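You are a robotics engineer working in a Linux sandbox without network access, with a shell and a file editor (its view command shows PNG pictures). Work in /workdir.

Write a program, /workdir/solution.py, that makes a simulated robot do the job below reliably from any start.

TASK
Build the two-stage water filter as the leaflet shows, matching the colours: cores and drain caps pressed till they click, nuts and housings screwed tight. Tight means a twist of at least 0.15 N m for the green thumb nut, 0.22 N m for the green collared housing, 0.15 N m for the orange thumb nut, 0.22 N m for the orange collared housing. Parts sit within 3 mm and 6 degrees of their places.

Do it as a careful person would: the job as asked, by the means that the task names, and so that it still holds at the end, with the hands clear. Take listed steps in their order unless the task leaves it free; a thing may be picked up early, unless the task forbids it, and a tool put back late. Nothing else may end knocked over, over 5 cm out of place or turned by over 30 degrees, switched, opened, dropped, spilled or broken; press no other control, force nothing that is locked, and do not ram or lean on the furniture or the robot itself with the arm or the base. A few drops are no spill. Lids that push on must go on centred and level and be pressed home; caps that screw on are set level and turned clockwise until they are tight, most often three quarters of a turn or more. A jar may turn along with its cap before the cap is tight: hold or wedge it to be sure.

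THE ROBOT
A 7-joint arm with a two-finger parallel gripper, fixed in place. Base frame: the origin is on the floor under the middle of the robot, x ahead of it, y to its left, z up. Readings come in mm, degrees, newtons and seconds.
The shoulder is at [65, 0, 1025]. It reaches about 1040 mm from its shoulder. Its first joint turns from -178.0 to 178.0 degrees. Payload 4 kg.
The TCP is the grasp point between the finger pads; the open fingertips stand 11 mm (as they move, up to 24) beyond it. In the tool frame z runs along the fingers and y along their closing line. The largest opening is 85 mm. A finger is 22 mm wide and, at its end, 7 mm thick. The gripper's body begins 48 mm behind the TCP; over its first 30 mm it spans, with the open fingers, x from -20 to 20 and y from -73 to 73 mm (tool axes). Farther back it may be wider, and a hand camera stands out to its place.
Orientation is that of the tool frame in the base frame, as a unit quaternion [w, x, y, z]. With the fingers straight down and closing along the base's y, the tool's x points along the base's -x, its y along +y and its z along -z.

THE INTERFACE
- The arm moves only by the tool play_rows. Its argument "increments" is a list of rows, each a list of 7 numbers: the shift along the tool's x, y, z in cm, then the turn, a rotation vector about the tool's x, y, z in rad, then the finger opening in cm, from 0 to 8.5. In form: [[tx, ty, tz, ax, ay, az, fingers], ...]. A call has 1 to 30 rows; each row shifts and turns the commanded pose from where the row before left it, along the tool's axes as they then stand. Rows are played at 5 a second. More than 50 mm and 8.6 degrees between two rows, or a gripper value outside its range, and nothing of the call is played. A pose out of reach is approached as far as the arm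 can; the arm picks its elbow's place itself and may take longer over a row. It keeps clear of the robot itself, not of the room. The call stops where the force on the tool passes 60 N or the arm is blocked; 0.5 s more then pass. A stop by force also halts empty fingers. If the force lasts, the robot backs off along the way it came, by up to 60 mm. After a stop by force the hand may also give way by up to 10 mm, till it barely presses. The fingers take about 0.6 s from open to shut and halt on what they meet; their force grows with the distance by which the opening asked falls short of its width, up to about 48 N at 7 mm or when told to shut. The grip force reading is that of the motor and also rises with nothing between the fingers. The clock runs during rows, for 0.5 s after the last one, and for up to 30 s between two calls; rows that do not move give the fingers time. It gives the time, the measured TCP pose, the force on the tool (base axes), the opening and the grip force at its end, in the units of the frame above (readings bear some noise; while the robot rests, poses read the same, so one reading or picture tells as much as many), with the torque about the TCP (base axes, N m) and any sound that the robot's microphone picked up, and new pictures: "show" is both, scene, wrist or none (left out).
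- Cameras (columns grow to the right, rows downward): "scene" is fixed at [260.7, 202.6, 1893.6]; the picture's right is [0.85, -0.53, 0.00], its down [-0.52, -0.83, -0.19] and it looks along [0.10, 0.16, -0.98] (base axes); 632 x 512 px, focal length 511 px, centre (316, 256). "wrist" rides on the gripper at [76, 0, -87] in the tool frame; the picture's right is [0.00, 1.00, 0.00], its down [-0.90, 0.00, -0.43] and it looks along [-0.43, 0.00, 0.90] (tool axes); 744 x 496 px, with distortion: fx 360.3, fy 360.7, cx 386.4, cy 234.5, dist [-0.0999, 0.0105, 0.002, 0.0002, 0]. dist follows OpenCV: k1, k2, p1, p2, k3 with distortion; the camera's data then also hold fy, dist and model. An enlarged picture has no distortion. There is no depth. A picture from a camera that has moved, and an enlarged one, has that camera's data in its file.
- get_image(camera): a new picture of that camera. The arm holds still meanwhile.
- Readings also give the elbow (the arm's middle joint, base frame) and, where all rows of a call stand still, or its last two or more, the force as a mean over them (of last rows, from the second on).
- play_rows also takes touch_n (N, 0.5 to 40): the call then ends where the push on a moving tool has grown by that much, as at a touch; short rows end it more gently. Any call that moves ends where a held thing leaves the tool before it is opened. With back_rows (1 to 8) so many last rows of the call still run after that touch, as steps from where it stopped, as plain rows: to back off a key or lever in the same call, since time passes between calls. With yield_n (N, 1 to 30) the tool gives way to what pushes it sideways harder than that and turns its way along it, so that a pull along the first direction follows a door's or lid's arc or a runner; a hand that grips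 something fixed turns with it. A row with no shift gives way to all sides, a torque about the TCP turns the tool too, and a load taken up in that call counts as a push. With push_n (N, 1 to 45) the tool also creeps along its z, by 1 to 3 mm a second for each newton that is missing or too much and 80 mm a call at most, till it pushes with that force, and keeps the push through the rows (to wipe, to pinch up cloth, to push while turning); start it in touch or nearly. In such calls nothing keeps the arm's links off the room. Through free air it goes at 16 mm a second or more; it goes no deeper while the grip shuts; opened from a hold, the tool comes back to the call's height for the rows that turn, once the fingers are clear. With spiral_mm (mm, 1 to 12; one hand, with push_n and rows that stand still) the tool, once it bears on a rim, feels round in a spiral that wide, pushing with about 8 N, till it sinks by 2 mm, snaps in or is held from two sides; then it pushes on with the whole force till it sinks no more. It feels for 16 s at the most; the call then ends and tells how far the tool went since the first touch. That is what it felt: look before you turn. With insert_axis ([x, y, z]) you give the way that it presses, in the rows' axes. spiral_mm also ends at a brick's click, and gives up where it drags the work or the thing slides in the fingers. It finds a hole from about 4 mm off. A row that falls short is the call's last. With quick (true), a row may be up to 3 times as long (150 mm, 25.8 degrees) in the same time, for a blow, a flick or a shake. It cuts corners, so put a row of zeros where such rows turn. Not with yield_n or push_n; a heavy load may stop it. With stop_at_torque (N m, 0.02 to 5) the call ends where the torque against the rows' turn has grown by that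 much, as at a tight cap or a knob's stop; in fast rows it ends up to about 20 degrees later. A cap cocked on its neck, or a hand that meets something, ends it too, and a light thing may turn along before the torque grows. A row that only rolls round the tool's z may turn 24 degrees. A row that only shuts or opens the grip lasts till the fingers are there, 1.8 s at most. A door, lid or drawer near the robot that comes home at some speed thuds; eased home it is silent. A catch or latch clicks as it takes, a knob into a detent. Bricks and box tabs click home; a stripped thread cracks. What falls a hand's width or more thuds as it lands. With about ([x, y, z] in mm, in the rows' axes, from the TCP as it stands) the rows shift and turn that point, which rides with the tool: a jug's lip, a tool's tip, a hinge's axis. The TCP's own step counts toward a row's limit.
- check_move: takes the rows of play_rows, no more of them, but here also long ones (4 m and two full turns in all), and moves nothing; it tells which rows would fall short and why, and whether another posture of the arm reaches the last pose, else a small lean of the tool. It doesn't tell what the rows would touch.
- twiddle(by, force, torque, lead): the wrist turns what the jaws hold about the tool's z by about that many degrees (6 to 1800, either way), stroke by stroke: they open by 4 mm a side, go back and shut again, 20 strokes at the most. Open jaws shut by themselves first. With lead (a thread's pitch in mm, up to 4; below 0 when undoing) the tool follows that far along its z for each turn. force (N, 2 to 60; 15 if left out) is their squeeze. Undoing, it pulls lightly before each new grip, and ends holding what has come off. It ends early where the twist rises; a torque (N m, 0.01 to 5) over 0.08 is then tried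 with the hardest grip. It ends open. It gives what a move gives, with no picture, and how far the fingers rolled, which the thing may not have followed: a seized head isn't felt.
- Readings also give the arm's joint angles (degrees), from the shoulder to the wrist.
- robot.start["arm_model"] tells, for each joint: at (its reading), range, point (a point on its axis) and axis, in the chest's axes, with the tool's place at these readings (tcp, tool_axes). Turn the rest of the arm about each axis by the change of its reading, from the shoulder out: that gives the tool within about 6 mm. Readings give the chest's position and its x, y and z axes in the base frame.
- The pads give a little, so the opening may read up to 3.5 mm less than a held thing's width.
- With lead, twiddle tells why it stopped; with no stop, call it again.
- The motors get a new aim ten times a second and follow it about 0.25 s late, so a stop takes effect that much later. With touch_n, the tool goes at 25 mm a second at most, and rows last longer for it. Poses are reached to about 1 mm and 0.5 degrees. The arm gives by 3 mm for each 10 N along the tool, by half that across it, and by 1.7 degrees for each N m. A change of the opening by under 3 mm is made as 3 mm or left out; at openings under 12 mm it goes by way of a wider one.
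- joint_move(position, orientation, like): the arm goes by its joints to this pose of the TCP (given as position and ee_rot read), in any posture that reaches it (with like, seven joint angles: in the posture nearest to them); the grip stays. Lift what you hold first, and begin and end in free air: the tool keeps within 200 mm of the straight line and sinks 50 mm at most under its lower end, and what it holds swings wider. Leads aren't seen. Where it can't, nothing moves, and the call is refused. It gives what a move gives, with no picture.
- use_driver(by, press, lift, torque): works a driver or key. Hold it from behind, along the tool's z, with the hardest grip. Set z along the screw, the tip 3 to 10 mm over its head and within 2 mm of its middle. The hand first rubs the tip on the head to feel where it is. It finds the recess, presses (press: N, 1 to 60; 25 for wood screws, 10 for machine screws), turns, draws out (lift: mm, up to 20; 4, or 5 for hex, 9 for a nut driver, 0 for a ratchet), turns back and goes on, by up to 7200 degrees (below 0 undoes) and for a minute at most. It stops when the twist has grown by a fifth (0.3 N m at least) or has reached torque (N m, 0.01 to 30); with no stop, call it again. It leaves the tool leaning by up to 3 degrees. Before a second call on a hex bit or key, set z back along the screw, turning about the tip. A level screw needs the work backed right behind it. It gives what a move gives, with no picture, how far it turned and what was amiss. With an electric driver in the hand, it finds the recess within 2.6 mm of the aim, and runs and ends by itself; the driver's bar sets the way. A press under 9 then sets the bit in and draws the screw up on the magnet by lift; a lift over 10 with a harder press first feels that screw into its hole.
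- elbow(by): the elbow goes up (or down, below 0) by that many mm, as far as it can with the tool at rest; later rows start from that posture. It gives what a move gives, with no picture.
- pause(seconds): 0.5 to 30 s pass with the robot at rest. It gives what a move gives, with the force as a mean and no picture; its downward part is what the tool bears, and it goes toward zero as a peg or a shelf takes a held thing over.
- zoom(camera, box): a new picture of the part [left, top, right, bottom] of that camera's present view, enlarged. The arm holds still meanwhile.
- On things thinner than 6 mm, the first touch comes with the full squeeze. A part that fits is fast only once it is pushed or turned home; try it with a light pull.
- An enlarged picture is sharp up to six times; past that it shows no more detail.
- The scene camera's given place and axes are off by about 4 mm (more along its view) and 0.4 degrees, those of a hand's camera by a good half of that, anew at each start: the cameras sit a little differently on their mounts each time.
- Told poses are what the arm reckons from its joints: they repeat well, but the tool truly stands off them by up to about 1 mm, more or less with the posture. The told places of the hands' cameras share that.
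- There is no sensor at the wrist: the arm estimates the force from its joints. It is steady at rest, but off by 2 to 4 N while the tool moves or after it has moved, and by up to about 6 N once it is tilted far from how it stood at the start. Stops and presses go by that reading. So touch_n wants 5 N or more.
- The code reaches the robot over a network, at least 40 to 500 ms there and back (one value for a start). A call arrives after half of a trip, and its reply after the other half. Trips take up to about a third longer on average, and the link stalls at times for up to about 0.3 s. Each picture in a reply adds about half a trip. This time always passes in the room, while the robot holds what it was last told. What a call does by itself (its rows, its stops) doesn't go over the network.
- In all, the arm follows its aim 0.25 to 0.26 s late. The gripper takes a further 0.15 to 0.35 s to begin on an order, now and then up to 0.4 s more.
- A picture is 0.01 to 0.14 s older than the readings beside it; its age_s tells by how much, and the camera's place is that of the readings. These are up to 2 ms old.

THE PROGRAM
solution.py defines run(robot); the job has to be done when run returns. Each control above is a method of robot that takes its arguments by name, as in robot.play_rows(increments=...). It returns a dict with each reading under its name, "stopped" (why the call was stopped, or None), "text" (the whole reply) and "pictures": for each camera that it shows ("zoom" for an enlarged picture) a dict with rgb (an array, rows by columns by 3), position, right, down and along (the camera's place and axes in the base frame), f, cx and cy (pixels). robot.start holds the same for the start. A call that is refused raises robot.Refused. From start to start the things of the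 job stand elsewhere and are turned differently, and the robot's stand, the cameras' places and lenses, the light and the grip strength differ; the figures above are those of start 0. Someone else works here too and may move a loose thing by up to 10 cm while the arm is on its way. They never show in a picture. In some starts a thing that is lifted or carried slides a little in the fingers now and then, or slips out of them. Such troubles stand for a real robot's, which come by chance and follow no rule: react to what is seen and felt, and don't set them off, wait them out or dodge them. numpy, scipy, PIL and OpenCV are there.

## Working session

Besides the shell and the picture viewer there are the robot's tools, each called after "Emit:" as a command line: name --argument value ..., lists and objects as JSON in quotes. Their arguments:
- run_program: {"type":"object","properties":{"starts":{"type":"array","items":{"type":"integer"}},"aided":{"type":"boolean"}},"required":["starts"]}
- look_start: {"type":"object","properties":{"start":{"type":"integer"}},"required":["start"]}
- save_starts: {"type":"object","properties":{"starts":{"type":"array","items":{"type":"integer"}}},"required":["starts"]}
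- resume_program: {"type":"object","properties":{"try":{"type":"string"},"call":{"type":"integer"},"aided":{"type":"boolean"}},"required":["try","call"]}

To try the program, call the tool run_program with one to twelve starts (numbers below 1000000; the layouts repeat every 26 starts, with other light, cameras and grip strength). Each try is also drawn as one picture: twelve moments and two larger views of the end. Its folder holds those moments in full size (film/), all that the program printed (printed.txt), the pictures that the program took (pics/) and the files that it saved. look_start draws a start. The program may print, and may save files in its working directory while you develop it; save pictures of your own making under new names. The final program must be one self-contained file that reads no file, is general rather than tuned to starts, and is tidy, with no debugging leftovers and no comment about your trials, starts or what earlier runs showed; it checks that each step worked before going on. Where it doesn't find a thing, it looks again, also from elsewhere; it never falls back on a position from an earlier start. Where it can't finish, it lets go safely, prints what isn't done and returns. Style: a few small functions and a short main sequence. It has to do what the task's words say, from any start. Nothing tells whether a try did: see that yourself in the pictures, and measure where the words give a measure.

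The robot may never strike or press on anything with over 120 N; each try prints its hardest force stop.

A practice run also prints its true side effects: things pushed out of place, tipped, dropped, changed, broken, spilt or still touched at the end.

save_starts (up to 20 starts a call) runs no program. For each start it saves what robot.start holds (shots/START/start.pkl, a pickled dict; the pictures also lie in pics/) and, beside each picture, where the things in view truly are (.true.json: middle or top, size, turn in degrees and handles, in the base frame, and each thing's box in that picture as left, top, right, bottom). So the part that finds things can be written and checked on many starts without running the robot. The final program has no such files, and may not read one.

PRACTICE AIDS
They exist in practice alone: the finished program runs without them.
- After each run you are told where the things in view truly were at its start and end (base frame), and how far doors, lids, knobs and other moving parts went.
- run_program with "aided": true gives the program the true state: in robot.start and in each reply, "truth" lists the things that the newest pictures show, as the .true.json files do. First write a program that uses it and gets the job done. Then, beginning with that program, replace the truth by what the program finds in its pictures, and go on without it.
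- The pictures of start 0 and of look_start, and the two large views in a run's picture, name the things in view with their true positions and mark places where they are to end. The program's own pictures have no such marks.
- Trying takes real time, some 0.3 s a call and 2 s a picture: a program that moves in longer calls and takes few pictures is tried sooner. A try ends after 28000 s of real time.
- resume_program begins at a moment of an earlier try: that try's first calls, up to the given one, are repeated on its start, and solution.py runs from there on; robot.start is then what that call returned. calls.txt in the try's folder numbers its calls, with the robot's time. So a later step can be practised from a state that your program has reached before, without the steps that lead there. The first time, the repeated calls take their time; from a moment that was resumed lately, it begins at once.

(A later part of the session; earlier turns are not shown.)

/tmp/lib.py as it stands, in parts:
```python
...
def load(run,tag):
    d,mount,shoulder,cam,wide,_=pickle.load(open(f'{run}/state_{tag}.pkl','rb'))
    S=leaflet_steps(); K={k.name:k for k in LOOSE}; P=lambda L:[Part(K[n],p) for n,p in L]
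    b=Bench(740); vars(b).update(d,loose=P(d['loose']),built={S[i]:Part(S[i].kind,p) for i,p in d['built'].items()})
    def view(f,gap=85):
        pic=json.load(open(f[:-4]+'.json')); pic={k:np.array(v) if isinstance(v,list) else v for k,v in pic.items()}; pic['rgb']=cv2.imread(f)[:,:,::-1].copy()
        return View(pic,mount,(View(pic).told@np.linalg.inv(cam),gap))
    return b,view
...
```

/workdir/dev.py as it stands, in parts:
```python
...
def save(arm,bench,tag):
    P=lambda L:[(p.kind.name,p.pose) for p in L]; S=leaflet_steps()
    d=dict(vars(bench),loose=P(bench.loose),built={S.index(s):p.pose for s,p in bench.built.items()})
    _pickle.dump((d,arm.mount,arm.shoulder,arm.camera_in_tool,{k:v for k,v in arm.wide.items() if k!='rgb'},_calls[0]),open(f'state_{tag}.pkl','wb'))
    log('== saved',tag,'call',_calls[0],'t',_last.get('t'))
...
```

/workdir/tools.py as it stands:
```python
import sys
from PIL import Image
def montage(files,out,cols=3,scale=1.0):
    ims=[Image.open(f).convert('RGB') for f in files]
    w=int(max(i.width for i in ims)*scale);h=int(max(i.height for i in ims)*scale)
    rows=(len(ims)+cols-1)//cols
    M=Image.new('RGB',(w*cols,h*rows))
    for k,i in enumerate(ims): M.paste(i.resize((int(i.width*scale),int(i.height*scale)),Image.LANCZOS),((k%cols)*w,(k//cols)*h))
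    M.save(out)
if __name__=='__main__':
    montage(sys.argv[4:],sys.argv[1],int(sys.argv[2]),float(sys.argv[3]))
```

Emit:
run_program --starts '[194,196,198,202,204,205,207,208,211,213,218,219]'

```text
start 194: the program ran to its end; ended at 2640 s after 887 calls; force stops 0; side effects: none; picture: runs/069_start194/film.png
truly, at the start (base frame, mm): housing seal middle [687.0, 259.0, 760.0], turned -69.0 degrees; white felt pad middle [408.0, 663.0, 745.0], turned 66.0 degrees; black carbon disc middle [184.0, 636.0, 745.0], turned -84.0 degrees; white felt pad middle [456.0, 574.0, 745.0], turned -26.0 degrees; black carbon disc middle [115.0, 601.0, 745.0], turned -25.0 degrees; white felt pad middle [309.0, 308.0, 745.0], turned -90.0 degrees; housing seal middle [720.0, 173.0, 760.0], turned -69.0 degrees; yellow strainer disc middle [508.0, 512.0, 744.0], turned -22.0 degrees; blue softener ring middle [291.0, 470.0, 746.0], turned 126.0 degrees; blue softener ring middle [223.0, 522.0, 746.0], turned -96.0 degrees; blue softener ring middle [192.0, 409.0, 746.0], turned -78.0 degrees; yellow strainer disc middle [377.0, 483.0, 744.0], turned 26.0 degrees; green core tube middle [577.0, 453.0, 752.0], turned 168.0 degrees; green thumb nut middle [393.0, 265.0, 745.0], turned 99.0 degrees; green collared housing middle [747.0, -28.0, 768.0], turned -173.0 degrees; red drain cap middle [568.0, 105.0, 747.0], turned -85.0 degrees
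truly, at the end (base frame, mm): housing seal middle [522.0, 306.0, 786.0], turned -76.0 degrees; white felt pad middle [447.0, 380.0, 848.0], turned 65.0 degrees; black carbon disc middle [446.0, 381.0, 818.0], turned -86.0 degrees; white felt pad middle [448.0, 380.0, 828.0], turned -30.0 degrees; black carbon disc middle [447.0, 380.0, 838.0], turned -26.0 degrees; white felt pad middle [447.0, 380.0, 808.0], turned -91.0 degrees; housing seal middle [447.0, 381.0, 786.0], turned -66.0 degrees; yellow strainer disc middle [522.0, 305.0, 807.0], turned -23.0 degrees; blue softener ring middle [522.0, 305.0, 817.0], turned 125.0 degrees; blue softener ring middle [522.0, 306.0, 828.0], turned -96.0 degrees; blue softener ring middle [523.0, 306.0, 839.0], turned -75.0 degrees; yellow strainer disc middle [523.0, 306.0, 849.0], turned 26.0 degrees; green core tube middle [447.0, 380.0, 827.0], turned 134.0 degrees; green thumb nut middle [447.0, 380.0, 858.0], turned -5.0 degrees; green collared housing middle [447.0, 380.0, 837.0], turned 118.0 degrees; red drain cap middle [447.0, 380.0, 884.0], turned -88.0 degrees
Trouble with the blue disc of the orange stage: the fingers missed the blue disc.
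Trouble with the red cap of the green stage: the arm stopped in row 12: the held thing left the tool.
Trouble with the red cap of the orange stage: the fingers have no room.
Trouble with the red cap of the orange stage: the arm stopped in row 5: the held thing left the tool.
Trouble with the red cap of the orange stage: the arm does not get to its pose.
Trouble with the red cap of the orange stage: the fingers missed the red cap.
Trouble with the red cap of the orange stage: the fingers missed the red cap.
Trouble with the red cap of the orange stage: the red cap is not in its seat.
Trouble with the red cap of the orange stage: the red cap is not where it was seen.
Trouble with the red cap of the orange stage: the red cap is not where it was seen.
Stopped: the red cap of the orange stage could not be fitted. Not done:
  the red cap of the orange stage

start 196: the program ran to its end; ended at 1742 s after 630 calls; force stops 0; side effects: none; picture: runs/069_start196/film.png
truly, at the start (base frame, mm): housing seal middle [498.0, 309.0, 760.0], turned -45.0 degrees; white felt pad middle [69.0, 658.0, 745.0], turned 153.0 degrees; black carbon disc middle [320.0, 424.0, 745.0], turned 161.0 degrees; white felt pad middle [248.0, 864.0, 745.0], turned 50.0 degrees; black carbon disc middle [262.0, 672.0, 745.0], turned -78.0 degrees; white felt pad middle [285.0, 486.0, 745.0], turned 57.0 degrees; housing seal middle [563.0, 244.0, 760.0], turned -45.0 degrees; yellow strainer disc middle [436.0, 654.0, 744.0], turned 16.0 degrees; blue softener ring middle [353.0, 357.0, 746.0], turned -49.0 degrees; blue softener ring middle [304.0, 620.0, 746.0], turned -55.0 degrees; blue softener ring middle [97.0, 735.0, 746.0], turned 144.0 degrees; yellow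 strainer disc middle [125.0, 612.0, 744.0], turned -102.0 degrees; green core tube middle [456.0, 187.0, 752.0], turned -112.0 degrees; green thumb nut middle [374.0, 278.0, 745.0], turned 136.0 degrees; green collared housing middle [729.0, 369.0, 768.0], turned 25.0 degrees; red drain cap middle [462.0, 577.0, 747.0], turned 77.0 degrees
truly, at the end (base frame, mm): housing seal middle [376.0, 523.0, 786.0], turned -48.0 degrees; white felt pad middle [376.0, 522.0, 808.0], turned 156.0 degrees; black carbon disc middle [376.0, 523.0, 838.0], turned 154.0 degrees; white felt pad middle [376.0, 523.0, 848.0], turned 47.0 degrees; black carbon disc middle [376.0, 522.0, 818.0], turned -79.0 degrees; white felt pad middle [377.0, 522.0, 828.0], turned 54.0 degrees; housing seal middle [451.0, 448.0, 786.0], turned -50.0 degrees; yellow strainer disc middle [451.0, 446.0, 849.0], turned 22.0 degrees; blue softener ring middle [451.0, 446.0, 828.0], turned -47.0 degrees; blue softener ring middle [451.0, 446.0, 817.0], turned -56.0 degrees; blue softener ring middle [451.0, 446.0, 839.0], turned 147.0 degrees; green core tube middle [376.0, 522.0, 827.0], turned 111.0 degrees; green thumb nut middle [376.0, 522.0, 858.0], turned 27.0 degrees; green collared housing middle [376.0, 522.0, 837.0], turned -173.0 degrees; red drain cap middle [451.0, 447.0, 884.0], turned 77.0 degrees; orange core tube middle [451.0, 447.0, 827.0], turned -22.0 degrees
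Trouble with the orange housing of the orange stage: the arm stopped in row 2: the held thing left the tool.
The filter is built.

start 198: the program ran to its end; ended at 2026 s after 610 calls; force stops 0; side effects: none; picture: runs/069_start198/film.png
truly, at the start (base frame, mm): housing seal middle [505.0, 204.0, 760.0], turned -38.0 degrees; white felt pad middle [315.0, 453.0, 745.0], turned 36.0 degrees; black carbon disc middle [283.0, 622.0, 745.0], turned 41.0 degrees; white felt pad middle [546.0, 519.0, 745.0], turned -143.0 degrees; black carbon disc middle [163.0, 560.0, 745.0], turned 168.0 degrees; white felt pad middle [422.0, 373.0, 745.0], turned 50.0 degrees; housing seal middle [577.0, 147.0, 760.0], turned -38.0 degrees; yellow strainer disc middle [152.0, 644.0, 744.0], turned -117.0 degrees; blue softener ring middle [240.0, 528.0, 746.0], turned -24.0 degrees; blue softener ring middle [369.0, 625.0, 746.0], turned -37.0 degrees; blue softener ring middle [263.0, 698.0, 746.0], turned 90.0 degrees; yellow strainer disc middle [474.0, 598.0, 744.0], turned -55.0 degrees; green core tube middle [713.0, 37.0, 752.0], turned -48.0 degrees; green thumb nut middle [409.0, 721.0, 745.0], turned -49.0 degrees; green collared housing middle [402.0, 268.0, 768.0], turned -8.0 degrees; red drain cap middle [562.0, 457.0, 747.0], turned 69.0 degrees
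truly, at the end (base frame, mm): housing seal middle [412.0, 487.0, 786.0], turned -37.0 degrees; white felt pad middle [412.0, 487.0, 828.0], turned 31.0 degrees; black carbon disc middle [412.0, 487.0, 818.0], turned 40.0 degrees; white felt pad middle [411.0, 487.0, 808.0], turned -140.0 degrees; black carbon disc middle [412.0, 487.0, 838.0], turned 169.0 degrees; white felt pad middle [411.0, 486.0, 848.0], turned 59.0 degrees; housing seal middle [488.0, 412.0, 786.0], turned 40.0 degrees; yellow strainer disc middle [487.0, 412.0, 807.0], turned -116.0 degrees; blue softener ring middle [487.0, 412.0, 828.0], turned -20.0 degrees; blue softener ring middle [486.0, 411.0, 817.0], turned -47.0 degrees; blue softener ring middle [486.0, 412.0, 839.0], turned 95.0 degrees; yellow strainer disc middle [487.0, 411.0, 849.0], turned -53.0 degrees; green core tube middle [412.0, 486.0, 827.0], turned -68.0 degrees; green thumb nut middle [412.0, 486.0, 858.0], turned 149.0 degrees; green collared housing middle [412.0, 486.0, 837.0], turned -165.0 degrees; red drain cap middle [486.0, 412.0, 884.0], turned 70.0 degrees
The filter is built.

start 202: the program ran to its end; ended at 1766 s after 637 calls; force stops 0; side effects: none; picture: runs/069_start202/film.png
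truly, at the start (base frame, mm): housing seal middle [486.0, -27.0, 760.0], turned -81.0 degrees; white felt pad middle [709.0, 273.0, 745.0], turned 74.0 degrees; black carbon disc middle [536.0, 481.0, 745.0], turned 133.0 degrees; white felt pad middle [496.0, 112.0, 745.0], turned 177.0 degrees; black carbon disc middle [631.0, 458.0, 745.0], turned 17.0 degrees; white felt pad middle [521.0, 609.0, 745.0], turned 79.0 degrees; housing seal middle [501.0, -117.0, 760.0], turned -81.0 degrees; yellow strainer disc middle [728.0, 598.0, 744.0], turned 43.0 degrees; blue softener ring middle [567.0, 335.0, 746.0], turned -87.0 degrees; blue softener ring middle [468.0, 231.0, 746.0], turned -9.0 degrees; blue softener ring middle [478.0, 307.0, 746.0], turned 144.0 degrees; yellow strainer disc middle [622.0, 341.0, 744.0], turned 93.0 degrees; green core tube middle [766.0, -226.0, 752.0], turned -19.0 degrees; green thumb nut middle [410.0, -59.0, 745.0], turned 21.0 degrees; green collared housing middle [528.0, -277.0, 768.0], turned -133.0 degrees; red drain cap middle [405.0, -114.0, 747.0], turned -29.0 degrees
truly, at the end (base frame, mm): housing seal middle [586.0, 203.0, 786.0], turned -86.0 degrees; white felt pad middle [585.0, 204.0, 808.0], turned 78.0 degrees; black carbon disc middle [584.0, 203.0, 818.0], turned 135.0 degrees; white felt pad middle [585.0, 203.0, 828.0], turned -179.0 degrees; black carbon disc middle [585.0, 204.0, 838.0], turned 15.0 degrees; white felt pad middle [586.0, 204.0, 848.0], turned 113.0 degrees; housing seal middle [585.0, 97.0, 786.0], turned -77.0 degrees; yellow strainer disc middle [584.0, 97.0, 849.0], turned 42.0 degrees; blue softener ring middle [586.0, 97.0, 828.0], turned -89.0 degrees; blue softener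 ring middle [585.0, 96.0, 839.0], turned -2.0 degrees; blue softener ring middle [586.0, 97.0, 817.0], turned 147.0 degrees; yellow strainer disc middle [585.0, 96.0, 807.0], turned 81.0 degrees; green core tube middle [585.0, 203.0, 827.0], turned 152.0 degrees; green thumb nut middle [585.0, 203.0, 858.0], turned -54.0 degrees; green collared housing middle [585.0, 203.0, 837.0], turned 96.0 degrees; red drain cap middle [585.0, 203.0, 884.0], turned -34.0 degrees
Trouble with the black disc of the green stage: the black disc slipped from the fingers.
Trouble with the white disc of the green stage: the arm stopped in row 12: the held thing left the tool.
The filter is built.

start 204: the program ran to its end; ended at 1711 s after 609 calls; force stops 0; side effects: none; picture: runs/069_start204/film.png
truly, at the start (base frame, mm): housing seal middle [547.0, 182.0, 760.0], turned -73.0 degrees; white felt pad middle [188.0, 417.0, 745.0], turned 79.0 degrees; black carbon disc middle [359.0, 740.0, 745.0], turned 93.0 degrees; white felt pad middle [256.0, 449.0, 745.0], turned -16.0 degrees; black carbon disc middle [395.0, 620.0, 745.0], turned 88.0 degrees; white felt pad middle [393.0, 221.0, 745.0], turned -40.0 degrees; housing seal middle [575.0, 95.0, 760.0], turned -73.0 degrees; yellow strainer disc middle [206.0, 511.0, 744.0], turned -7.0 degrees; blue softener ring middle [597.0, 355.0, 746.0], turned 126.0 degrees; blue softener ring middle [370.0, 495.0, 746.0], turned -2.0 degrees; blue softener ring middle [312.0, 402.0, 746.0], turned -39.0 degrees; yellow strainer disc middle [525.0, 522.0, 744.0], turned 161.0 degrees; green core tube middle [823.0, 124.0, 752.0], turned -142.0 degrees; green thumb nut middle [436.0, 266.0, 745.0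], turned -70.0 degrees; green collared housing middle [829.0, 295.0, 768.0], turned 125.0 degrees; red drain cap middle [615.0, 445.0, 747.0], turned 35.0 degrees
truly, at the end (base frame, mm): housing seal middle [447.0, 381.0, 786.0], turned -77.0 degrees; white felt pad middle [447.0, 381.0, 848.0], turned 78.0 degrees; black carbon disc middle [447.0, 380.0, 838.0], turned 93.0 degrees; white felt pad middle [447.0, 380.0, 828.0], turned -15.0 degrees; black carbon disc middle [448.0, 381.0, 818.0], turned 87.0 degrees; white felt pad middle [447.0, 380.0, 808.0], turned -39.0 degrees; housing seal middle [523.0, 306.0, 786.0], turned 70.0 degrees; yellow strainer disc middle [521.0, 306.0, 849.0], turned -10.0 degrees; blue softener ring middle [521.0, 305.0, 817.0], turned 132.0 degrees; blue softener ring middle [522.0, 306.0, 839.0], turned -1.0 degrees; blue softener ring middle [521.0, 305.0, 828.0], turned -25.0 degrees; yellow strainer disc middle [521.0, 305.0, 807.0], turned 168.0 degrees; green core tube middle [447.0, 380.0, 827.0], turned 120.0 degrees; green thumb nut middle [447.0, 380.0, 858.0], turned -152.0 degrees; green collared housing middle [447.0, 380.0, 837.0], turned 125.0 degrees; red drain cap middle [447.0, 380.0, 884.0], turned 36.0 degrees
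Trouble with the yellow disc of the orange stage: the fingers missed the yellow disc.
The filter is built.

start 205: the program ran to its end; ended at 1739 s after 612 calls; force stops 0; side effects: none; picture: runs/069_start205/film.png
truly, at the start (base frame, mm): housing seal middle [430.0, 190.0, 760.0], turned -43.0 degrees; white felt pad middle [335.0, 528.0, 745.0], turned 38.0 degrees; black carbon disc middle [177.0, 573.0, 745.0], turned 1.0 degrees; white felt pad middle [93.0, 587.0, 745.0], turned 142.0 degrees; black carbon disc middle [127.0, 826.0, 745.0], turned -18.0 degrees; white felt pad middle [96.0, 493.0, 745.0], turned 46.0 degrees; housing seal middle [497.0, 127.0, 760.0], turned -43.0 degrees; yellow strainer disc middle [102.0, 713.0, 744.0], turned -146.0 degrees; blue softener ring middle [337.0, 169.0, 746.0], turned -38.0 degrees; blue softener ring middle [311.0, 601.0, 746.0], turned -42.0 degrees; blue softener ring middle [-38.0, 558.0, 746.0], turned 24.0 degrees; yellow strainer disc middle [264.0, 542.0, 744.0], turned -57.0 degrees; green core tube middle [231.0, 300.0, 752.0], turned -120.0 degrees; green thumb nut middle [166.0, 352.0, 745.0], turned 116.0 degrees; green collared housing middle [550.0, 319.0, 768.0], turned -131.0 degrees; red drain cap middle [136.0, 458.0, 747.0], turned -155.0 degrees
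truly, at the end (base frame, mm): housing seal middle [306.0, 452.0, 786.0], turned -47.0 degrees; white felt pad middle [305.0, 451.0, 808.0], turned 40.0 degrees; black carbon disc middle [305.0, 452.0, 818.0], turned 0.0 degrees; white felt pad middle [306.0, 452.0, 828.0], turned 133.0 degrees; black carbon disc middle [306.0, 451.0, 838.0], turned -19.0 degrees; white felt pad middle [306.0, 451.0, 848.0], turned 46.0 degrees; housing seal middle [381.0, 375.0, 786.0], turned -45.0 degrees; yellow strainer disc middle [381.0, 377.0, 807.0], turned -141.0 degrees; blue softener ring middle [380.0, 376.0, 839.0], turned -31.0 degrees; blue softener ring middle [380.0, 376.0, 828.0], turned -36.0 degrees; blue softener ring middle [380.0, 377.0, 817.0], turned 22.0 degrees; yellow strainer disc middle [381.0, 377.0, 849.0], turned -60.0 degrees; green core tube middle [305.0, 451.0, 827.0], turned -106.0 degrees; green thumb nut middle [305.0, 451.0, 858.0], turned -51.0 degrees; green collared housing middle [305.0, 451.0, 837.0], turned 158.0 degrees; red drain cap middle [380.0, 376.0, 884.0], turned -155.0 degrees
The filter is built.

start 207: the program ran to its end; ended at 1673 s after 611 calls; force stops 0; side effects: none; picture: runs/069_start207/film.png
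truly, at the start (base frame, mm): housing seal middle [627.0, 246.0, 760.0], turned -49.0 degrees; white felt pad middle [549.0, 495.0, 745.0], turned -51.0 degrees; black carbon disc middle [81.0, 625.0, 745.0], turned -21.0 degrees; white felt pad middle [359.0, 443.0, 745.0], turned 112.0 degrees; black carbon disc middle [187.0, 536.0, 745.0], turned -104.0 degrees; white felt pad middle [297.0, 474.0, 745.0], turned -45.0 degrees; housing seal middle [688.0, 176.0, 760.0], turned -49.0 degrees; yellow strainer disc middle [427.0, 711.0, 744.0], turned -68.0 degrees; blue softener ring middle [435.0, 588.0, 746.0], turned 43.0 degrees; blue softener ring middle [391.0, 625.0, 746.0], turned 135.0 degrees; blue softener ring middle [628.0, 404.0, 746.0], turned 149.0 degrees; yellow strainer disc middle [266.0, 596.0, 744.0], turned 97.0 degrees; green core tube middle [416.0, 260.0, 752.0], turned -79.0 degrees; green thumb nut middle [386.0, 551.0, 745.0], turned -138.0 degrees; green collared housing middle [864.0, 261.0, 768.0], turned -126.0 degrees; red drain cap middle [512.0, 264.0, 747.0], turned 159.0 degrees
truly, at the end (base frame, mm): housing seal middle [558.0, 342.0, 786.0], turned 72.0 degrees; white felt pad middle [483.0, 415.0, 808.0], turned -51.0 degrees; black carbon disc middle [482.0, 416.0, 838.0], turned -22.0 degrees; white felt pad middle [483.0, 416.0, 828.0], turned 111.0 degrees; black carbon disc middle [483.0, 416.0, 818.0], turned -103.0 degrees; white felt pad middle [482.0, 416.0, 848.0], turned -46.0 degrees; housing seal middle [483.0, 416.0, 786.0], turned -46.0 degrees; yellow strainer disc middle [557.0, 341.0, 849.0], turned -69.0 degrees; blue softener ring middle [557.0, 341.0, 828.0], turned 44.0 degrees; blue softener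 ring middle [557.0, 341.0, 839.0], turned 135.0 degrees; blue softener ring middle [557.0, 342.0, 817.0], turned 148.0 degrees; yellow strainer disc middle [557.0, 341.0, 807.0], turned 96.0 degrees; green core tube middle [482.0, 416.0, 827.0], turned 115.0 degrees; green thumb nut middle [482.0, 416.0, 858.0], turned 100.0 degrees; green collared housing middle [482.0, 416.0, 837.0], turned 116.0 degrees; red drain cap middle [557.0, 341.0, 884.0], turned 158.0 degrees
The filter is built.

start 208: the program ran to its end; ended at 1808 s after 583 calls; force stops 0; side effects: none; picture: runs/069_start208/film.png
truly, at the start (base frame, mm): housing seal middle [605.0, 243.0, 760.0], turned -39.0 degrees; white felt pad middle [243.0, 544.0, 745.0], turned 120.0 degrees; black carbon disc middle [223.0, 736.0, 745.0], turned -144.0 degrees; white felt pad middle [219.0, 644.0, 745.0], turned 17.0 degrees; black carbon disc middle [186.0, 502.0, 745.0], turned 137.0 degrees; white felt pad middle [255.0, 398.0, 745.0], turned -39.0 degrees; housing seal middle [677.0, 185.0, 760.0], turned -39.0 degrees; yellow strainer disc middle [70.0, 609.0, 744.0], turned -139.0 degrees; blue softener ring middle [88.0, 697.0, 746.0], turned 117.0 degrees; blue softener ring middle [319.0, 726.0, 746.0], turned -118.0 degrees; blue softener ring middle [390.0, 567.0, 746.0], turned -130.0 degrees; yellow strainer disc middle [427.0, 620.0, 744.0], turned -119.0 degrees; green core tube middle [338.0, 336.0, 752.0], turned 160.0 degrees; green thumb nut middle [471.0, 536.0, 745.0], turned -48.0 degrees; green collared housing middle [787.0, 122.0, 768.0], turned -3.0 degrees; red drain cap middle [768.0, 353.0, 747.0], turned -109.0 degrees
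truly, at the end (base frame, mm): housing seal middle [447.0, 452.0, 786.0], turned -43.0 degrees; white felt pad middle [447.0, 452.0, 848.0], turned 115.0 degrees; black carbon disc middle [447.0, 452.0, 838.0], turned -143.0 degrees; white felt pad middle [448.0, 452.0, 828.0], turned 17.0 degrees; black carbon disc middle [447.0, 451.0, 818.0], turned 130.0 degrees; white felt pad middle [447.0, 451.0, 808.0], turned -39.0 degrees; housing seal middle [523.0, 376.0, 786.0], turned -42.0 degrees; yellow strainer disc middle [522.0, 377.0, 807.0], turned -139.0 degrees; blue softener ring middle [521.0, 376.0, 839.0], turned -117.0 degrees; blue softener ring middle [523.0, 377.0, 828.0], turned -129.0 degrees; yellow strainer disc middle [522.0, 376.0, 849.0], turned -118.0 degrees; green thumb nut middle [447.0, 451.0, 858.0], turned -169.0 degrees; green collared housing middle [447.0, 451.0, 837.0], turned 177.0 degrees; red drain cap middle [522.0, 376.0, 884.0], turned -114.0 degrees; orange thumb nut middle [522.0, 376.0, 858.0], turned -155.0 degrees; orange collared housing middle [522.0, 376.0, 837.0], turned -46.0 degrees
Trouble with the yellow disc of the orange stage: the fingers missed the yellow disc.
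The filter is built.

start 211: the program ran to its end; ended at 1794 s after 615 calls; force stops 0; side effects: none; picture: runs/069_start211/film.png
truly, at the start (base frame, mm): housing seal middle [607.0, 219.0, 760.0], turned -47.0 degrees; white felt pad middle [66.0, 631.0, 745.0], turned -82.0 degrees; black carbon disc middle [294.0, 443.0, 745.0], turned 108.0 degrees; white felt pad middle [239.0, 680.0, 745.0], turned 150.0 degrees; black carbon disc middle [127.0, 675.0, 745.0], turned 58.0 degrees; white felt pad middle [235.0, 355.0, 745.0], turned 109.0 degrees; housing seal middle [670.0, 152.0, 760.0], turned -47.0 degrees; yellow strainer disc middle [389.0, 561.0, 744.0], turned 29.0 degrees; blue softener ring middle [304.0, 525.0, 746.0], turned -109.0 degrees; blue softener ring middle [176.0, 531.0, 746.0], turned -33.0 degrees; blue softener ring middle [335.0, 708.0, 746.0], turned 127.0 degrees; yellow strainer disc middle [517.0, 498.0, 744.0], turned 13.0 degrees; green core tube middle [562.0, 457.0, 752.0], turned 95.0 degrees; green thumb nut middle [303.0, 370.0, 745.0], turned -134.0 degrees; green collared housing middle [544.0, 98.0, 768.0], turned -96.0 degrees; red drain cap middle [477.0, 201.0, 747.0], turned -144.0 degrees
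truly, at the end (base frame, mm): housing seal middle [487.0, 341.0, 786.0], turned -43.0 degrees; white felt pad middle [412.0, 416.0, 828.0], turned -87.0 degrees; black carbon disc middle [411.0, 415.0, 838.0], turned 107.0 degrees; white felt pad middle [412.0, 417.0, 848.0], turned 151.0 degrees; black carbon disc middle [412.0, 416.0, 818.0], turned 60.0 degrees; white felt pad middle [412.0, 415.0, 808.0], turned 110.0 degrees; housing seal middle [412.0, 416.0, 786.0], turned -45.0 degrees; yellow strainer disc middle [486.0, 341.0, 807.0], turned 28.0 degrees; blue softener ring middle [486.0, 340.0, 828.0], turned -110.0 degrees; blue softener ring middle [486.0, 341.0, 817.0], turned -33.0 degrees; blue softener ring middle [486.0, 341.0, 839.0], turned 126.0 degrees; yellow strainer disc middle [486.0, 341.0, 849.0], turned 8.0 degrees; green core tube middle [412.0, 416.0, 827.0], turned -102.0 degrees; green thumb nut middle [412.0, 416.0, 858.0], turned 130.0 degrees; green collared housing middle [412.0, 416.0, 837.0], turned 115.0 degrees; red drain cap middle [412.0, 416.0, 884.0], turned -144.0 degrees
Trouble with the yellow disc of the orange stage: the fingers missed the yellow disc.
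The filter is built.

start 213: the program ran to its end; ended at 1759 s after 605 calls; force stops 0; side effects: none; picture: runs/069_start213/film.png
truly, at the start (base frame, mm): housing seal middle [457.0, 93.0, 760.0], turned -92.0 degrees; white felt pad middle [364.0, 484.0, 745.0], turned -54.0 degrees; black carbon disc middle [622.0, 635.0, 745.0], turned -25.0 degrees; white felt pad middle [599.0, 559.0, 745.0], turned -35.0 degrees; black carbon disc middle [425.0, 580.0, 745.0], turned -83.0 degrees; white felt pad middle [602.0, 251.0, 745.0], turned 176.0 degrees; housing seal middle [454.0, 1.0, 760.0], turned -92.0 degrees; yellow strainer disc middle [498.0, 595.0, 744.0], turned 88.0 degrees; blue softener ring middle [637.0, 370.0, 746.0], turned -172.0 degrees; blue softener ring middle [332.0, 377.0, 746.0], turned 5.0 degrees; blue softener ring middle [443.0, 503.0, 746.0], turned -87.0 degrees; yellow strainer disc middle [526.0, 446.0, 744.0], turned -7.0 degrees; green core tube middle [673.0, 17.0, 752.0], turned 93.0 degrees; green thumb nut middle [337.0, 85.0, 745.0], turned 163.0 degrees; green collared housing middle [390.0, -120.0, 768.0], turned -118.0 degrees; red drain cap middle [603.0, 470.0, 747.0], turned 78.0 degrees
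truly, at the end (base frame, mm): housing seal middle [486.0, 198.0, 786.0], turned -93.0 degrees; white felt pad middle [484.0, 303.0, 808.0], turned -82.0 degrees; black carbon disc middle [485.0, 304.0, 838.0], turned -10.0 degrees; white felt pad middle [485.0, 303.0, 848.0], turned -35.0 degrees; black carbon disc middle [485.0, 304.0, 818.0], turned -82.0 degrees; white felt pad middle [485.0, 303.0, 828.0], turned 177.0 degrees; housing seal middle [486.0, 304.0, 786.0], turned -95.0 degrees; yellow strainer disc middle [485.0, 197.0, 849.0], turned 92.0 degrees; blue softener ring middle [485.0, 198.0, 839.0], turned -173.0 degrees; blue softener ring middle [485.0, 197.0, 817.0], turned 3.0 degrees; blue softener ring middle [484.0, 197.0, 828.0], turned -87.0 degrees; yellow strainer disc middle [485.0, 196.0, 807.0], turned -3.0 degrees; green core tube middle [485.0, 303.0, 827.0], turned -35.0 degrees; green thumb nut middle [485.0, 303.0, 858.0], turned 75.0 degrees; green collared housing middle [485.0, 303.0, 837.0], turned 103.0 degrees; red drain cap middle [485.0, 197.0, 884.0], turned 78.0 degrees
Trouble with the black disc of the green stage: the fingers missed the black disc.
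The filter is built.

start 218: the program ran to its end; ended at 1727 s after 618 calls; force stops 0; side effects: none; picture: runs/069_start218/film.png
truly, at the start (base frame, mm): housing seal middle [481.0, 20.0, 760.0], turned -96.0 degrees; white felt pad middle [684.0, 220.0, 745.0], turned -128.0 degrees; black carbon disc middle [624.0, 456.0, 745.0], turned 108.0 degrees; white felt pad middle [470.0, 506.0, 745.0], turned -144.0 degrees; black carbon disc middle [580.0, 566.0, 745.0], turned 12.0 degrees; white felt pad middle [394.0, 48.0, 745.0], turned 60.0 degrees; housing seal middle [472.0, -72.0, 760.0], turned -96.0 degrees; yellow strainer disc middle [388.0, 537.0, 744.0], turned 174.0 degrees; blue softener ring middle [444.0, 573.0, 746.0], turned -3.0 degrees; blue softener ring middle [716.0, 489.0, 746.0], turned 4.0 degrees; blue softener ring middle [683.0, 350.0, 746.0], turned 133.0 degrees; yellow strainer disc middle [556.0, 360.0, 744.0], turned -158.0 degrees; green core tube middle [662.0, 67.0, 752.0], turned -151.0 degrees; green thumb nut middle [670.0, 148.0, 745.0], turned 17.0 degrees; green collared housing middle [372.0, -140.0, 768.0], turned 96.0 degrees; red drain cap middle [439.0, 181.0, 747.0], turned -74.0 degrees
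truly, at the end (base frame, mm): housing seal middle [536.0, 147.0, 786.0], turned -91.0 degrees; white felt pad middle [536.0, 253.0, 828.0], turned -120.0 degrees; black carbon disc middle [535.0, 254.0, 818.0], turned 108.0 degrees; white felt pad middle [535.0, 254.0, 808.0], turned -144.0 degrees; black carbon disc middle [535.0, 253.0, 838.0], turned 10.0 degrees; white felt pad middle [535.0, 254.0, 848.0], turned 60.0 degrees; housing seal middle [536.0, 254.0, 786.0], turned -98.0 degrees; blue softener ring middle [534.0, 147.0, 817.0], turned -5.0 degrees; blue softener ring middle [535.0, 147.0, 839.0], turned -32.0 degrees; blue softener ring middle [535.0, 147.0, 828.0], turned 132.0 degrees; yellow strainer disc middle [534.0, 147.0, 849.0], turned 152.0 degrees; green core tube middle [535.0, 253.0, 827.0], turned 126.0 degrees; green thumb nut middle [535.0, 253.0, 858.0], turned -68.0 degrees; green collared housing middle [535.0, 253.0, 837.0], turned 144.0 degrees; red drain cap middle [535.0, 147.0, 884.0], turned -76.0 degrees; orange thumb nut middle [535.0, 147.0, 858.0], turned 92.0 degrees
The filter is built.

start 219: the program ran to its end; ended at 1748 s after 604 calls; force stops 0; side effects: none; picture: runs/069_start219/film.png
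truly, at the start (base frame, mm): housing seal middle [420.0, 311.0, 760.0], turned -47.0 degrees; white felt pad middle [248.0, 425.0, 745.0], turned 97.0 degrees; black carbon disc middle [330.0, 635.0, 745.0], turned -63.0 degrees; white felt pad middle [202.0, 787.0, 745.0], turned 89.0 degrees; black carbon disc middle [119.0, 520.0, 745.0], turned -23.0 degrees; white felt pad middle [39.0, 701.0, 745.0], turned -105.0 degrees; housing seal middle [483.0, 243.0, 760.0], turned -47.0 degrees; yellow strainer disc middle [224.0, 677.0, 744.0], turned -141.0 degrees; blue softener ring middle [158.0, 452.0, 746.0], turned -57.0 degrees; blue softener ring middle [-47.0, 715.0, 746.0], turned 54.0 degrees; blue softener ring middle [490.0, 522.0, 746.0], turned -15.0 degrees; yellow strainer disc middle [70.0, 581.0, 744.0], turned 64.0 degrees; green core tube middle [555.0, 427.0, 752.0], turned -87.0 degrees; green thumb nut middle [413.0, 529.0, 745.0], turned -143.0 degrees; green collared housing middle [611.0, 77.0, 768.0], turned 41.0 degrees; red drain cap middle [181.0, 596.0, 747.0], turned 152.0 degrees
truly, at the end (base frame, mm): housing seal middle [305.0, 522.0, 786.0], turned -54.0 degrees; white felt pad middle [306.0, 522.0, 828.0], turned 96.0 degrees; black carbon disc middle [305.0, 523.0, 838.0], turned -64.0 degrees; white felt pad middle [305.0, 522.0, 848.0], turned 88.0 degrees; black carbon disc middle [305.0, 523.0, 818.0], turned -25.0 degrees; white felt pad middle [306.0, 522.0, 808.0], turned -105.0 degrees; housing seal middle [381.0, 448.0, 786.0], turned -48.0 degrees; blue softener ring middle [380.0, 447.0, 817.0], turned -57.0 degrees; blue softener ring middle [380.0, 447.0, 839.0], turned 52.0 degrees; blue softener ring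 middle [380.0, 446.0, 828.0], turned -13.0 degrees; yellow strainer disc middle [380.0, 447.0, 849.0], turned 63.0 degrees; green core tube middle [305.0, 522.0, 827.0], turned -24.0 degrees; green thumb nut middle [305.0, 522.0, 858.0], turned 124.0 degrees; green collared housing middle [305.0, 522.0, 837.0], turned -177.0 degrees; red drain cap middle [380.0, 447.0, 884.0], turned 152.0 degrees; orange core tube middle [380.0, 447.0, 827.0], turned -135.0 degrees
Trouble with the yellow disc of the orange stage: the fingers missed the yellow disc.
The filter is built.
```

```bash
cd /workdir && python3 - <<'E'
from PIL import Image, ImageDraw
import glob,os,json
S=(194,196,198,202,204,205,207,208,211,213,218,219)
m=Image.new('RGB',(1440,1280))
for i,s in enumerate(S):
    im=Image.open(f'runs/069_start{s}/film.png').convert('RGB').crop((660,600,1260,1000)).resize((480,320))
    ImageDraw.Draw(im).text((5,300),str(s),fill=(0,255,255)); m.paste(im,(480*(i%3),320*(i//3)))
m.save('/tmp/m069.png')
R='/workdir/runs/069_start194'
calls=[l.split() for l in open(R+'/calls.txt')]
pc=[(int(c[0]),c[1]) for c in calls if c[-1] in('zoom','get_image')]
F=sorted([f for f in glob.glob(R+'/pics/*.png') if not os.path.basename(f).startswith('000')],key=lambda f:int(os.path.basename(f).split('_')[0]))
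out=[]
for (c,t),f in zip(pc,F):
    if c>540:
        p=json.load(open(f[:-4]+'.json'))['position']
        out.append(f"{c}:{os.path.basename(f)[:-4][:6]}({p[0]:.0f},{p[1]:.0f},{p[2]:.0f})")
print(' '.join(out)); print([c[0] for c in calls if c[-1]=='joint_move'])
E
```

```text
542:604_zo(587,268,1025) 544:606_wr(733,9,929) 545:607_zo(733,9,929) 557:620_zo(517,355,1025) 559:622_wr(445,312,1202) 561:624_wr(638,130,929) 562:625_zo(638,130,929) 569:632_zo(517,407,1021) 578:641_zo(517,408,1039) 586:649_zo(517,407,1025) 588:651_wr(748,46,927) 589:652_zo(748,46,927) 590:653_zo(748,46,927) 597:661_zo(596,319,1024) 599:663_wr(793,132,926) 600:664_zo(793,132,926) 613:677_zo(571,365,1026) 615:679_wr(448,313,1204) 617:681_wr(619,284,1203) 619:683_wr(354,238,1204) 621:685_wr(540,129,1203) 623:687_wr(866,-226,942) 624:688_zo(866,-226,942) 633:697_zo(540,310,1051) 650:715_zo(560,241,1025) 652:717_wr(865,-209,942) 653:718_zo(865,-209,942) 665:730_zo(595,293,1024) 667:732_wr(867,-212,943) 668:733_zo(867,-212,943) 679:744_zo(590,343,1024) 681:746_wr(867,-212,942) 682:747_zo(867,-212,942) 689:755_zo(539,302,1051) 699:765_zo(587,344,1038) 706:772_zo(595,293,1024) 708:774_wr(445,312,1203) 710:776_wr(617,286,1203) 712:778_wr(352,237,1203) 714:780_wr(538,130,1203) 716:782_wr(588,463,929) 718:784_wr(445,312,1203) 720:786_wr(453,487,1202) 722:788_wr(617,285,1203) 724:790_wr(352,237,1203) 726:792_wr(285,442,1202) 728:794_wr(539,129,1203) 730:796_wr(604,431,929) 732:798_wr(445,313,1202) 734:800_wr(453,487,1203) 736:803_wr(618,285,1204) 738:805_wr(353,238,1203) 740:807_wr(285,442,1203) 742:809_wr(540,130,1204) 744:811_wr(589,463,930) 746:813_wr(445,314,1203) 748:815_wr(454,488,1203) 750:817_wr(618,285,1204) 752:819_wr(353,238,1204) 754:821_wr(286,443,1203) 756:823_wr(540,130,1204) 758:825_wr(590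,463,931) 760:827_wr(447,314,1203) 762:829_wr(454,486,1202) 764:831_wr(619,286,1203) 766:833_wr(354,237,1203) 768:835_wr(286,442,1203) 770:837_wr(541,130,1203) 772:839_wr(562,506,919) 774:841_wr(455,487,1204) 776:843_wr(445,312,1203) 778:845_wr(618,284,1203) 780:847_wr(352,237,1202) 782:849_wr(285,443,1203) 784:852_wr(539,129,1204) 786:854_wr(591,463,930) 793:861_zo(577,354,1024) 795:863_wr(444,313,1201) 797:865_wr(616,284,1201) 799:867_wr(351,237,1202) 801:869_wr(537,128,1201) 803:871_wr(560,507,916) 805:873_wr(455,488,1202) 807:875_wr(446,314,1201) 809:877_wr(617,284,1200) 811:879_wr(351,238,1202) 813:881_wr(286,444,1202) 815:883_wr(540,129,1202) 817:885_wr(195,351,1202) 819:887_wr(433,59,1202) 821:889_wr(622,493,930) 823:891_wr(455,488,1201) 825:893_wr(619,286,1202) 827:895_wr(446,313,1202) 829:897_wr(354,238,1202) 831:899_wr(286,443,1202) 833:901_wr(540,130,1202) 835:904_wr(560,508,917) 837:906_wr(455,489,1202) 839:908_wr(446,314,1202) 841:910_wr(619,286,1201) 843:912_wr(352,238,1203) 845:914_wr(285,444,1202) 847:916_wr(538,129,1204) 849:918_wr(590,462,929) 851:920_wr(445,314,1203) 853:922_wr(454,488,1202) 855:924_wr(618,285,1204) 857:926_wr(353,238,1203) 859:928_wr(286,444,1203) 861:930_wr(539,129,1204) 863:932_wr(590,463,930) 865:934_wr(446,314,1203) 867:936_wr(455,488,1203) 869:938_wr(619,285,1204) 871:940_wr(353,239,1203) 873:942_wr(287,445,1203) 875:944_wr(539,128,1200) 877:946_wr(589,466,929)
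['2', '284', '424', '462', '495', '540', '555', '595', '611', '648', '663', '677', '704', '791', '882', '887']
```

View /tmp/m069.png

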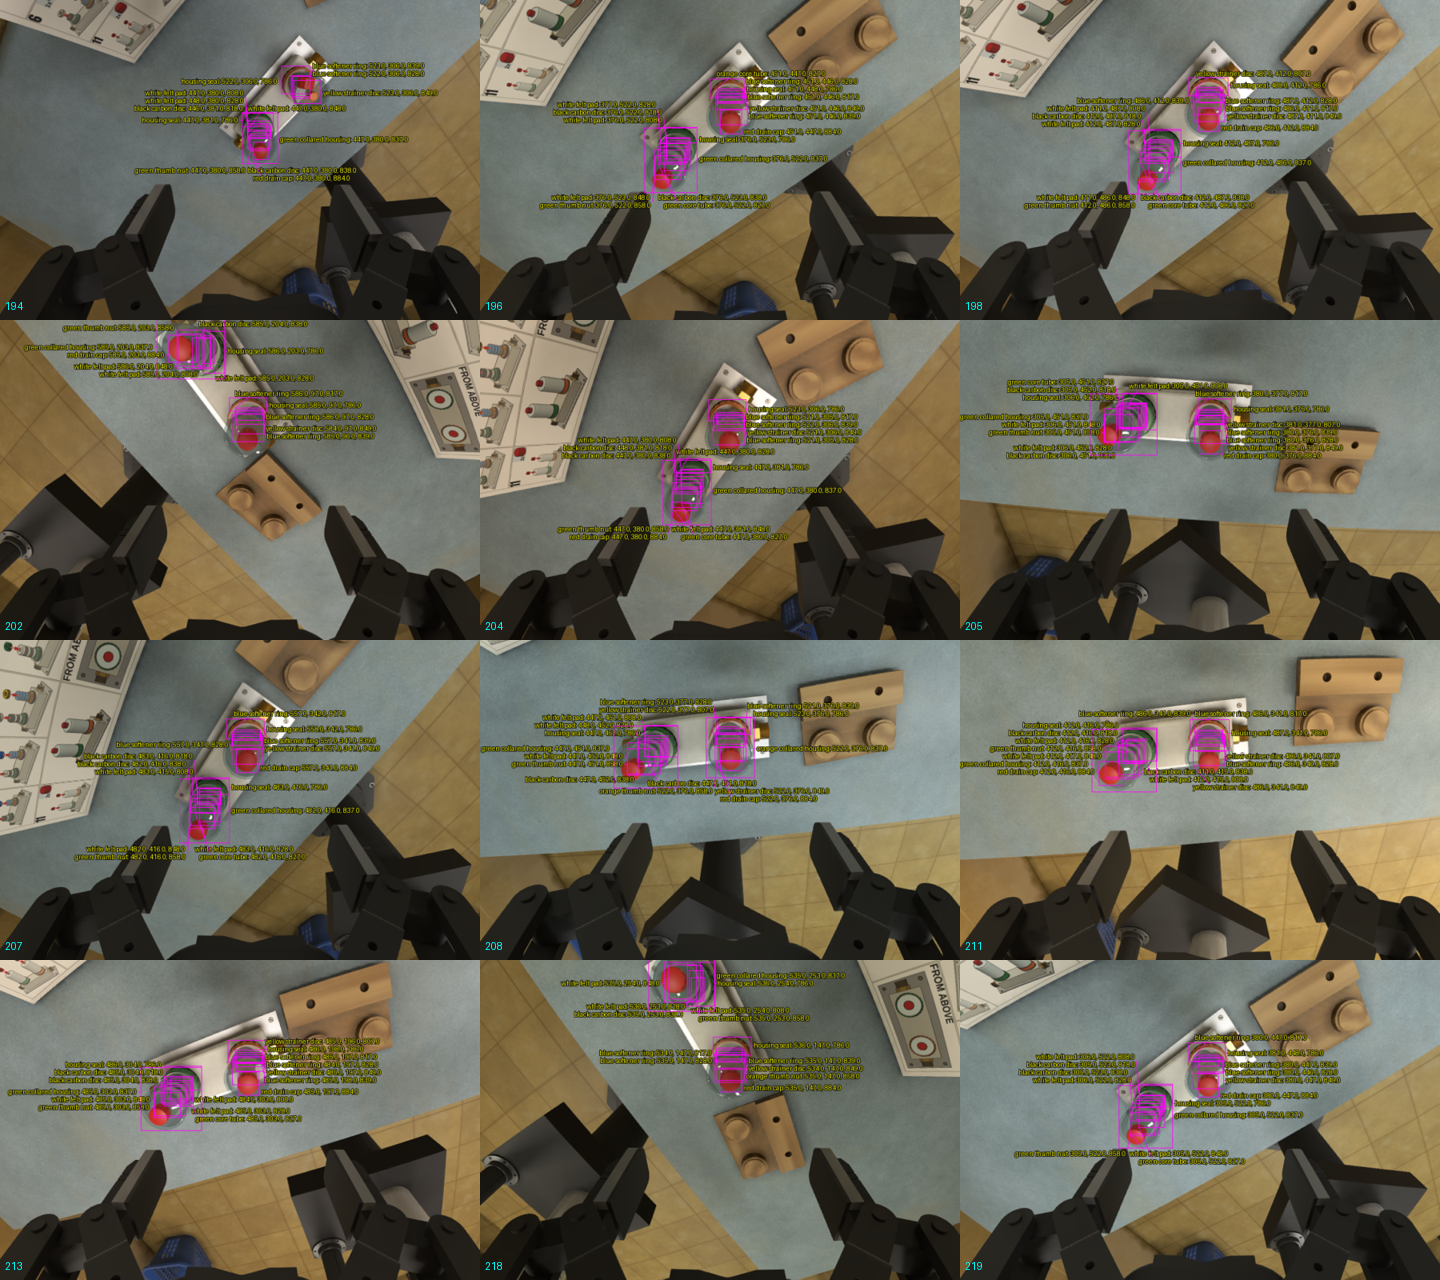

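```bash
cd /workdir && P=runs/069_start194/pics; python3 tools.py /tmp/m.png 4 0.47 $P/651_wrist.png $P/653_zoom.png $P/663_wrist.png $P/664_zoom.png $P/687_wrist.png $P/688_zoom.png $P/697_zoom.png $P/715_zoom.png $P/718_zoom.png $P/733_zoom.png $P/747_zoom.png $P/755_zoom.png $P/765_zoom.png $P/772_zoom.png $P/780_wrist.png $P/782_wrist.png; sed -n 588,706p runs/069_start194/calls.txt | awk '{printf "%s:%s:%s ", $1,int($2),substr($4,1,2)}'
```

```text
588:1903:ge 589:1905:zo 590:1905:zo 591:1914:pl 592:1916:pl 593:1917:pl 594:1919:pl 595:1924:jo 596:1928:pl 597:1928:zo 598:1933:pl 599:1933:ge 600:1935:zo 601:1940:pl 602:1942:pl 603:1944:pl 604:1946:pl 605:1948:pl 606:1950:pl 607:1952:pl 608:1953:pl 609:1955:pl 610:1956:pl 611:1959:jo 612:1963:pl 613:1964:zo 614:1968:pl 615:1968:ge 616:1972:pl 617:1972:ge 618:1977:pl 619:1977:ge 620:1981:pl 621:1982:ge 622:1988:pl 623:1988:ge 624:1989:zo 625:1993:pl 626:1994:pl 627:1995:pl 628:1997:pl 629:1999:pl 630:2001:pl 631:2003:pl 632:2010:pl 633:2010:zo 634:2012:pl 635:2013:pl 636:2014:pl 637:2016:pl 638:2017:pl 639:2019:pl 640:2025:pl 641:2027:pl 642:2030:pl 643:2031:pl 644:2033:pl 645:2035:pl 646:2036:pl 647:2038:pl 648:2043:jo 649:2048:pl 650:2049:zo 651:2055:pl 652:2055:ge 653:2057:zo 654:2060:pl 655:2061:pl 656:2063:pl 657:2066:pl 658:2067:pl 659:2069:pl 660:2070:pl 661:2072:pl 662:2074:pl 663:2078:jo 664:2083:pl 665:2084:zo 666:2090:pl 667:2090:ge 668:2091:zo 669:2095:pl 670:2096:pl 671:2099:pl 672:2101:pl 673:2102:pl 674:2104:pl 675:2105:pl 676:2108:pl 677:2111:jo 678:2117:pl 679:2117:zo 680:2123:pl 681:2123:ge 682:2124:zo 683:2128:pl 684:2129:pl 685:2132:pl 686:2134:pl 687:2136:pl 688:2142:pl 689:2143:zo 690:2144:pl 691:2145:pl 692:2147:pl 693:2148:pl 694:2150:pl 695:2164:pl 696:2166:pl 697:2168:pl 698:2172:pl 699:2172:zo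 700:2174:pl 701:2176:pl 702:2177:pl 703:2179:pl 704:2182:jo 705:2185:pl 706:2185:zo 
```

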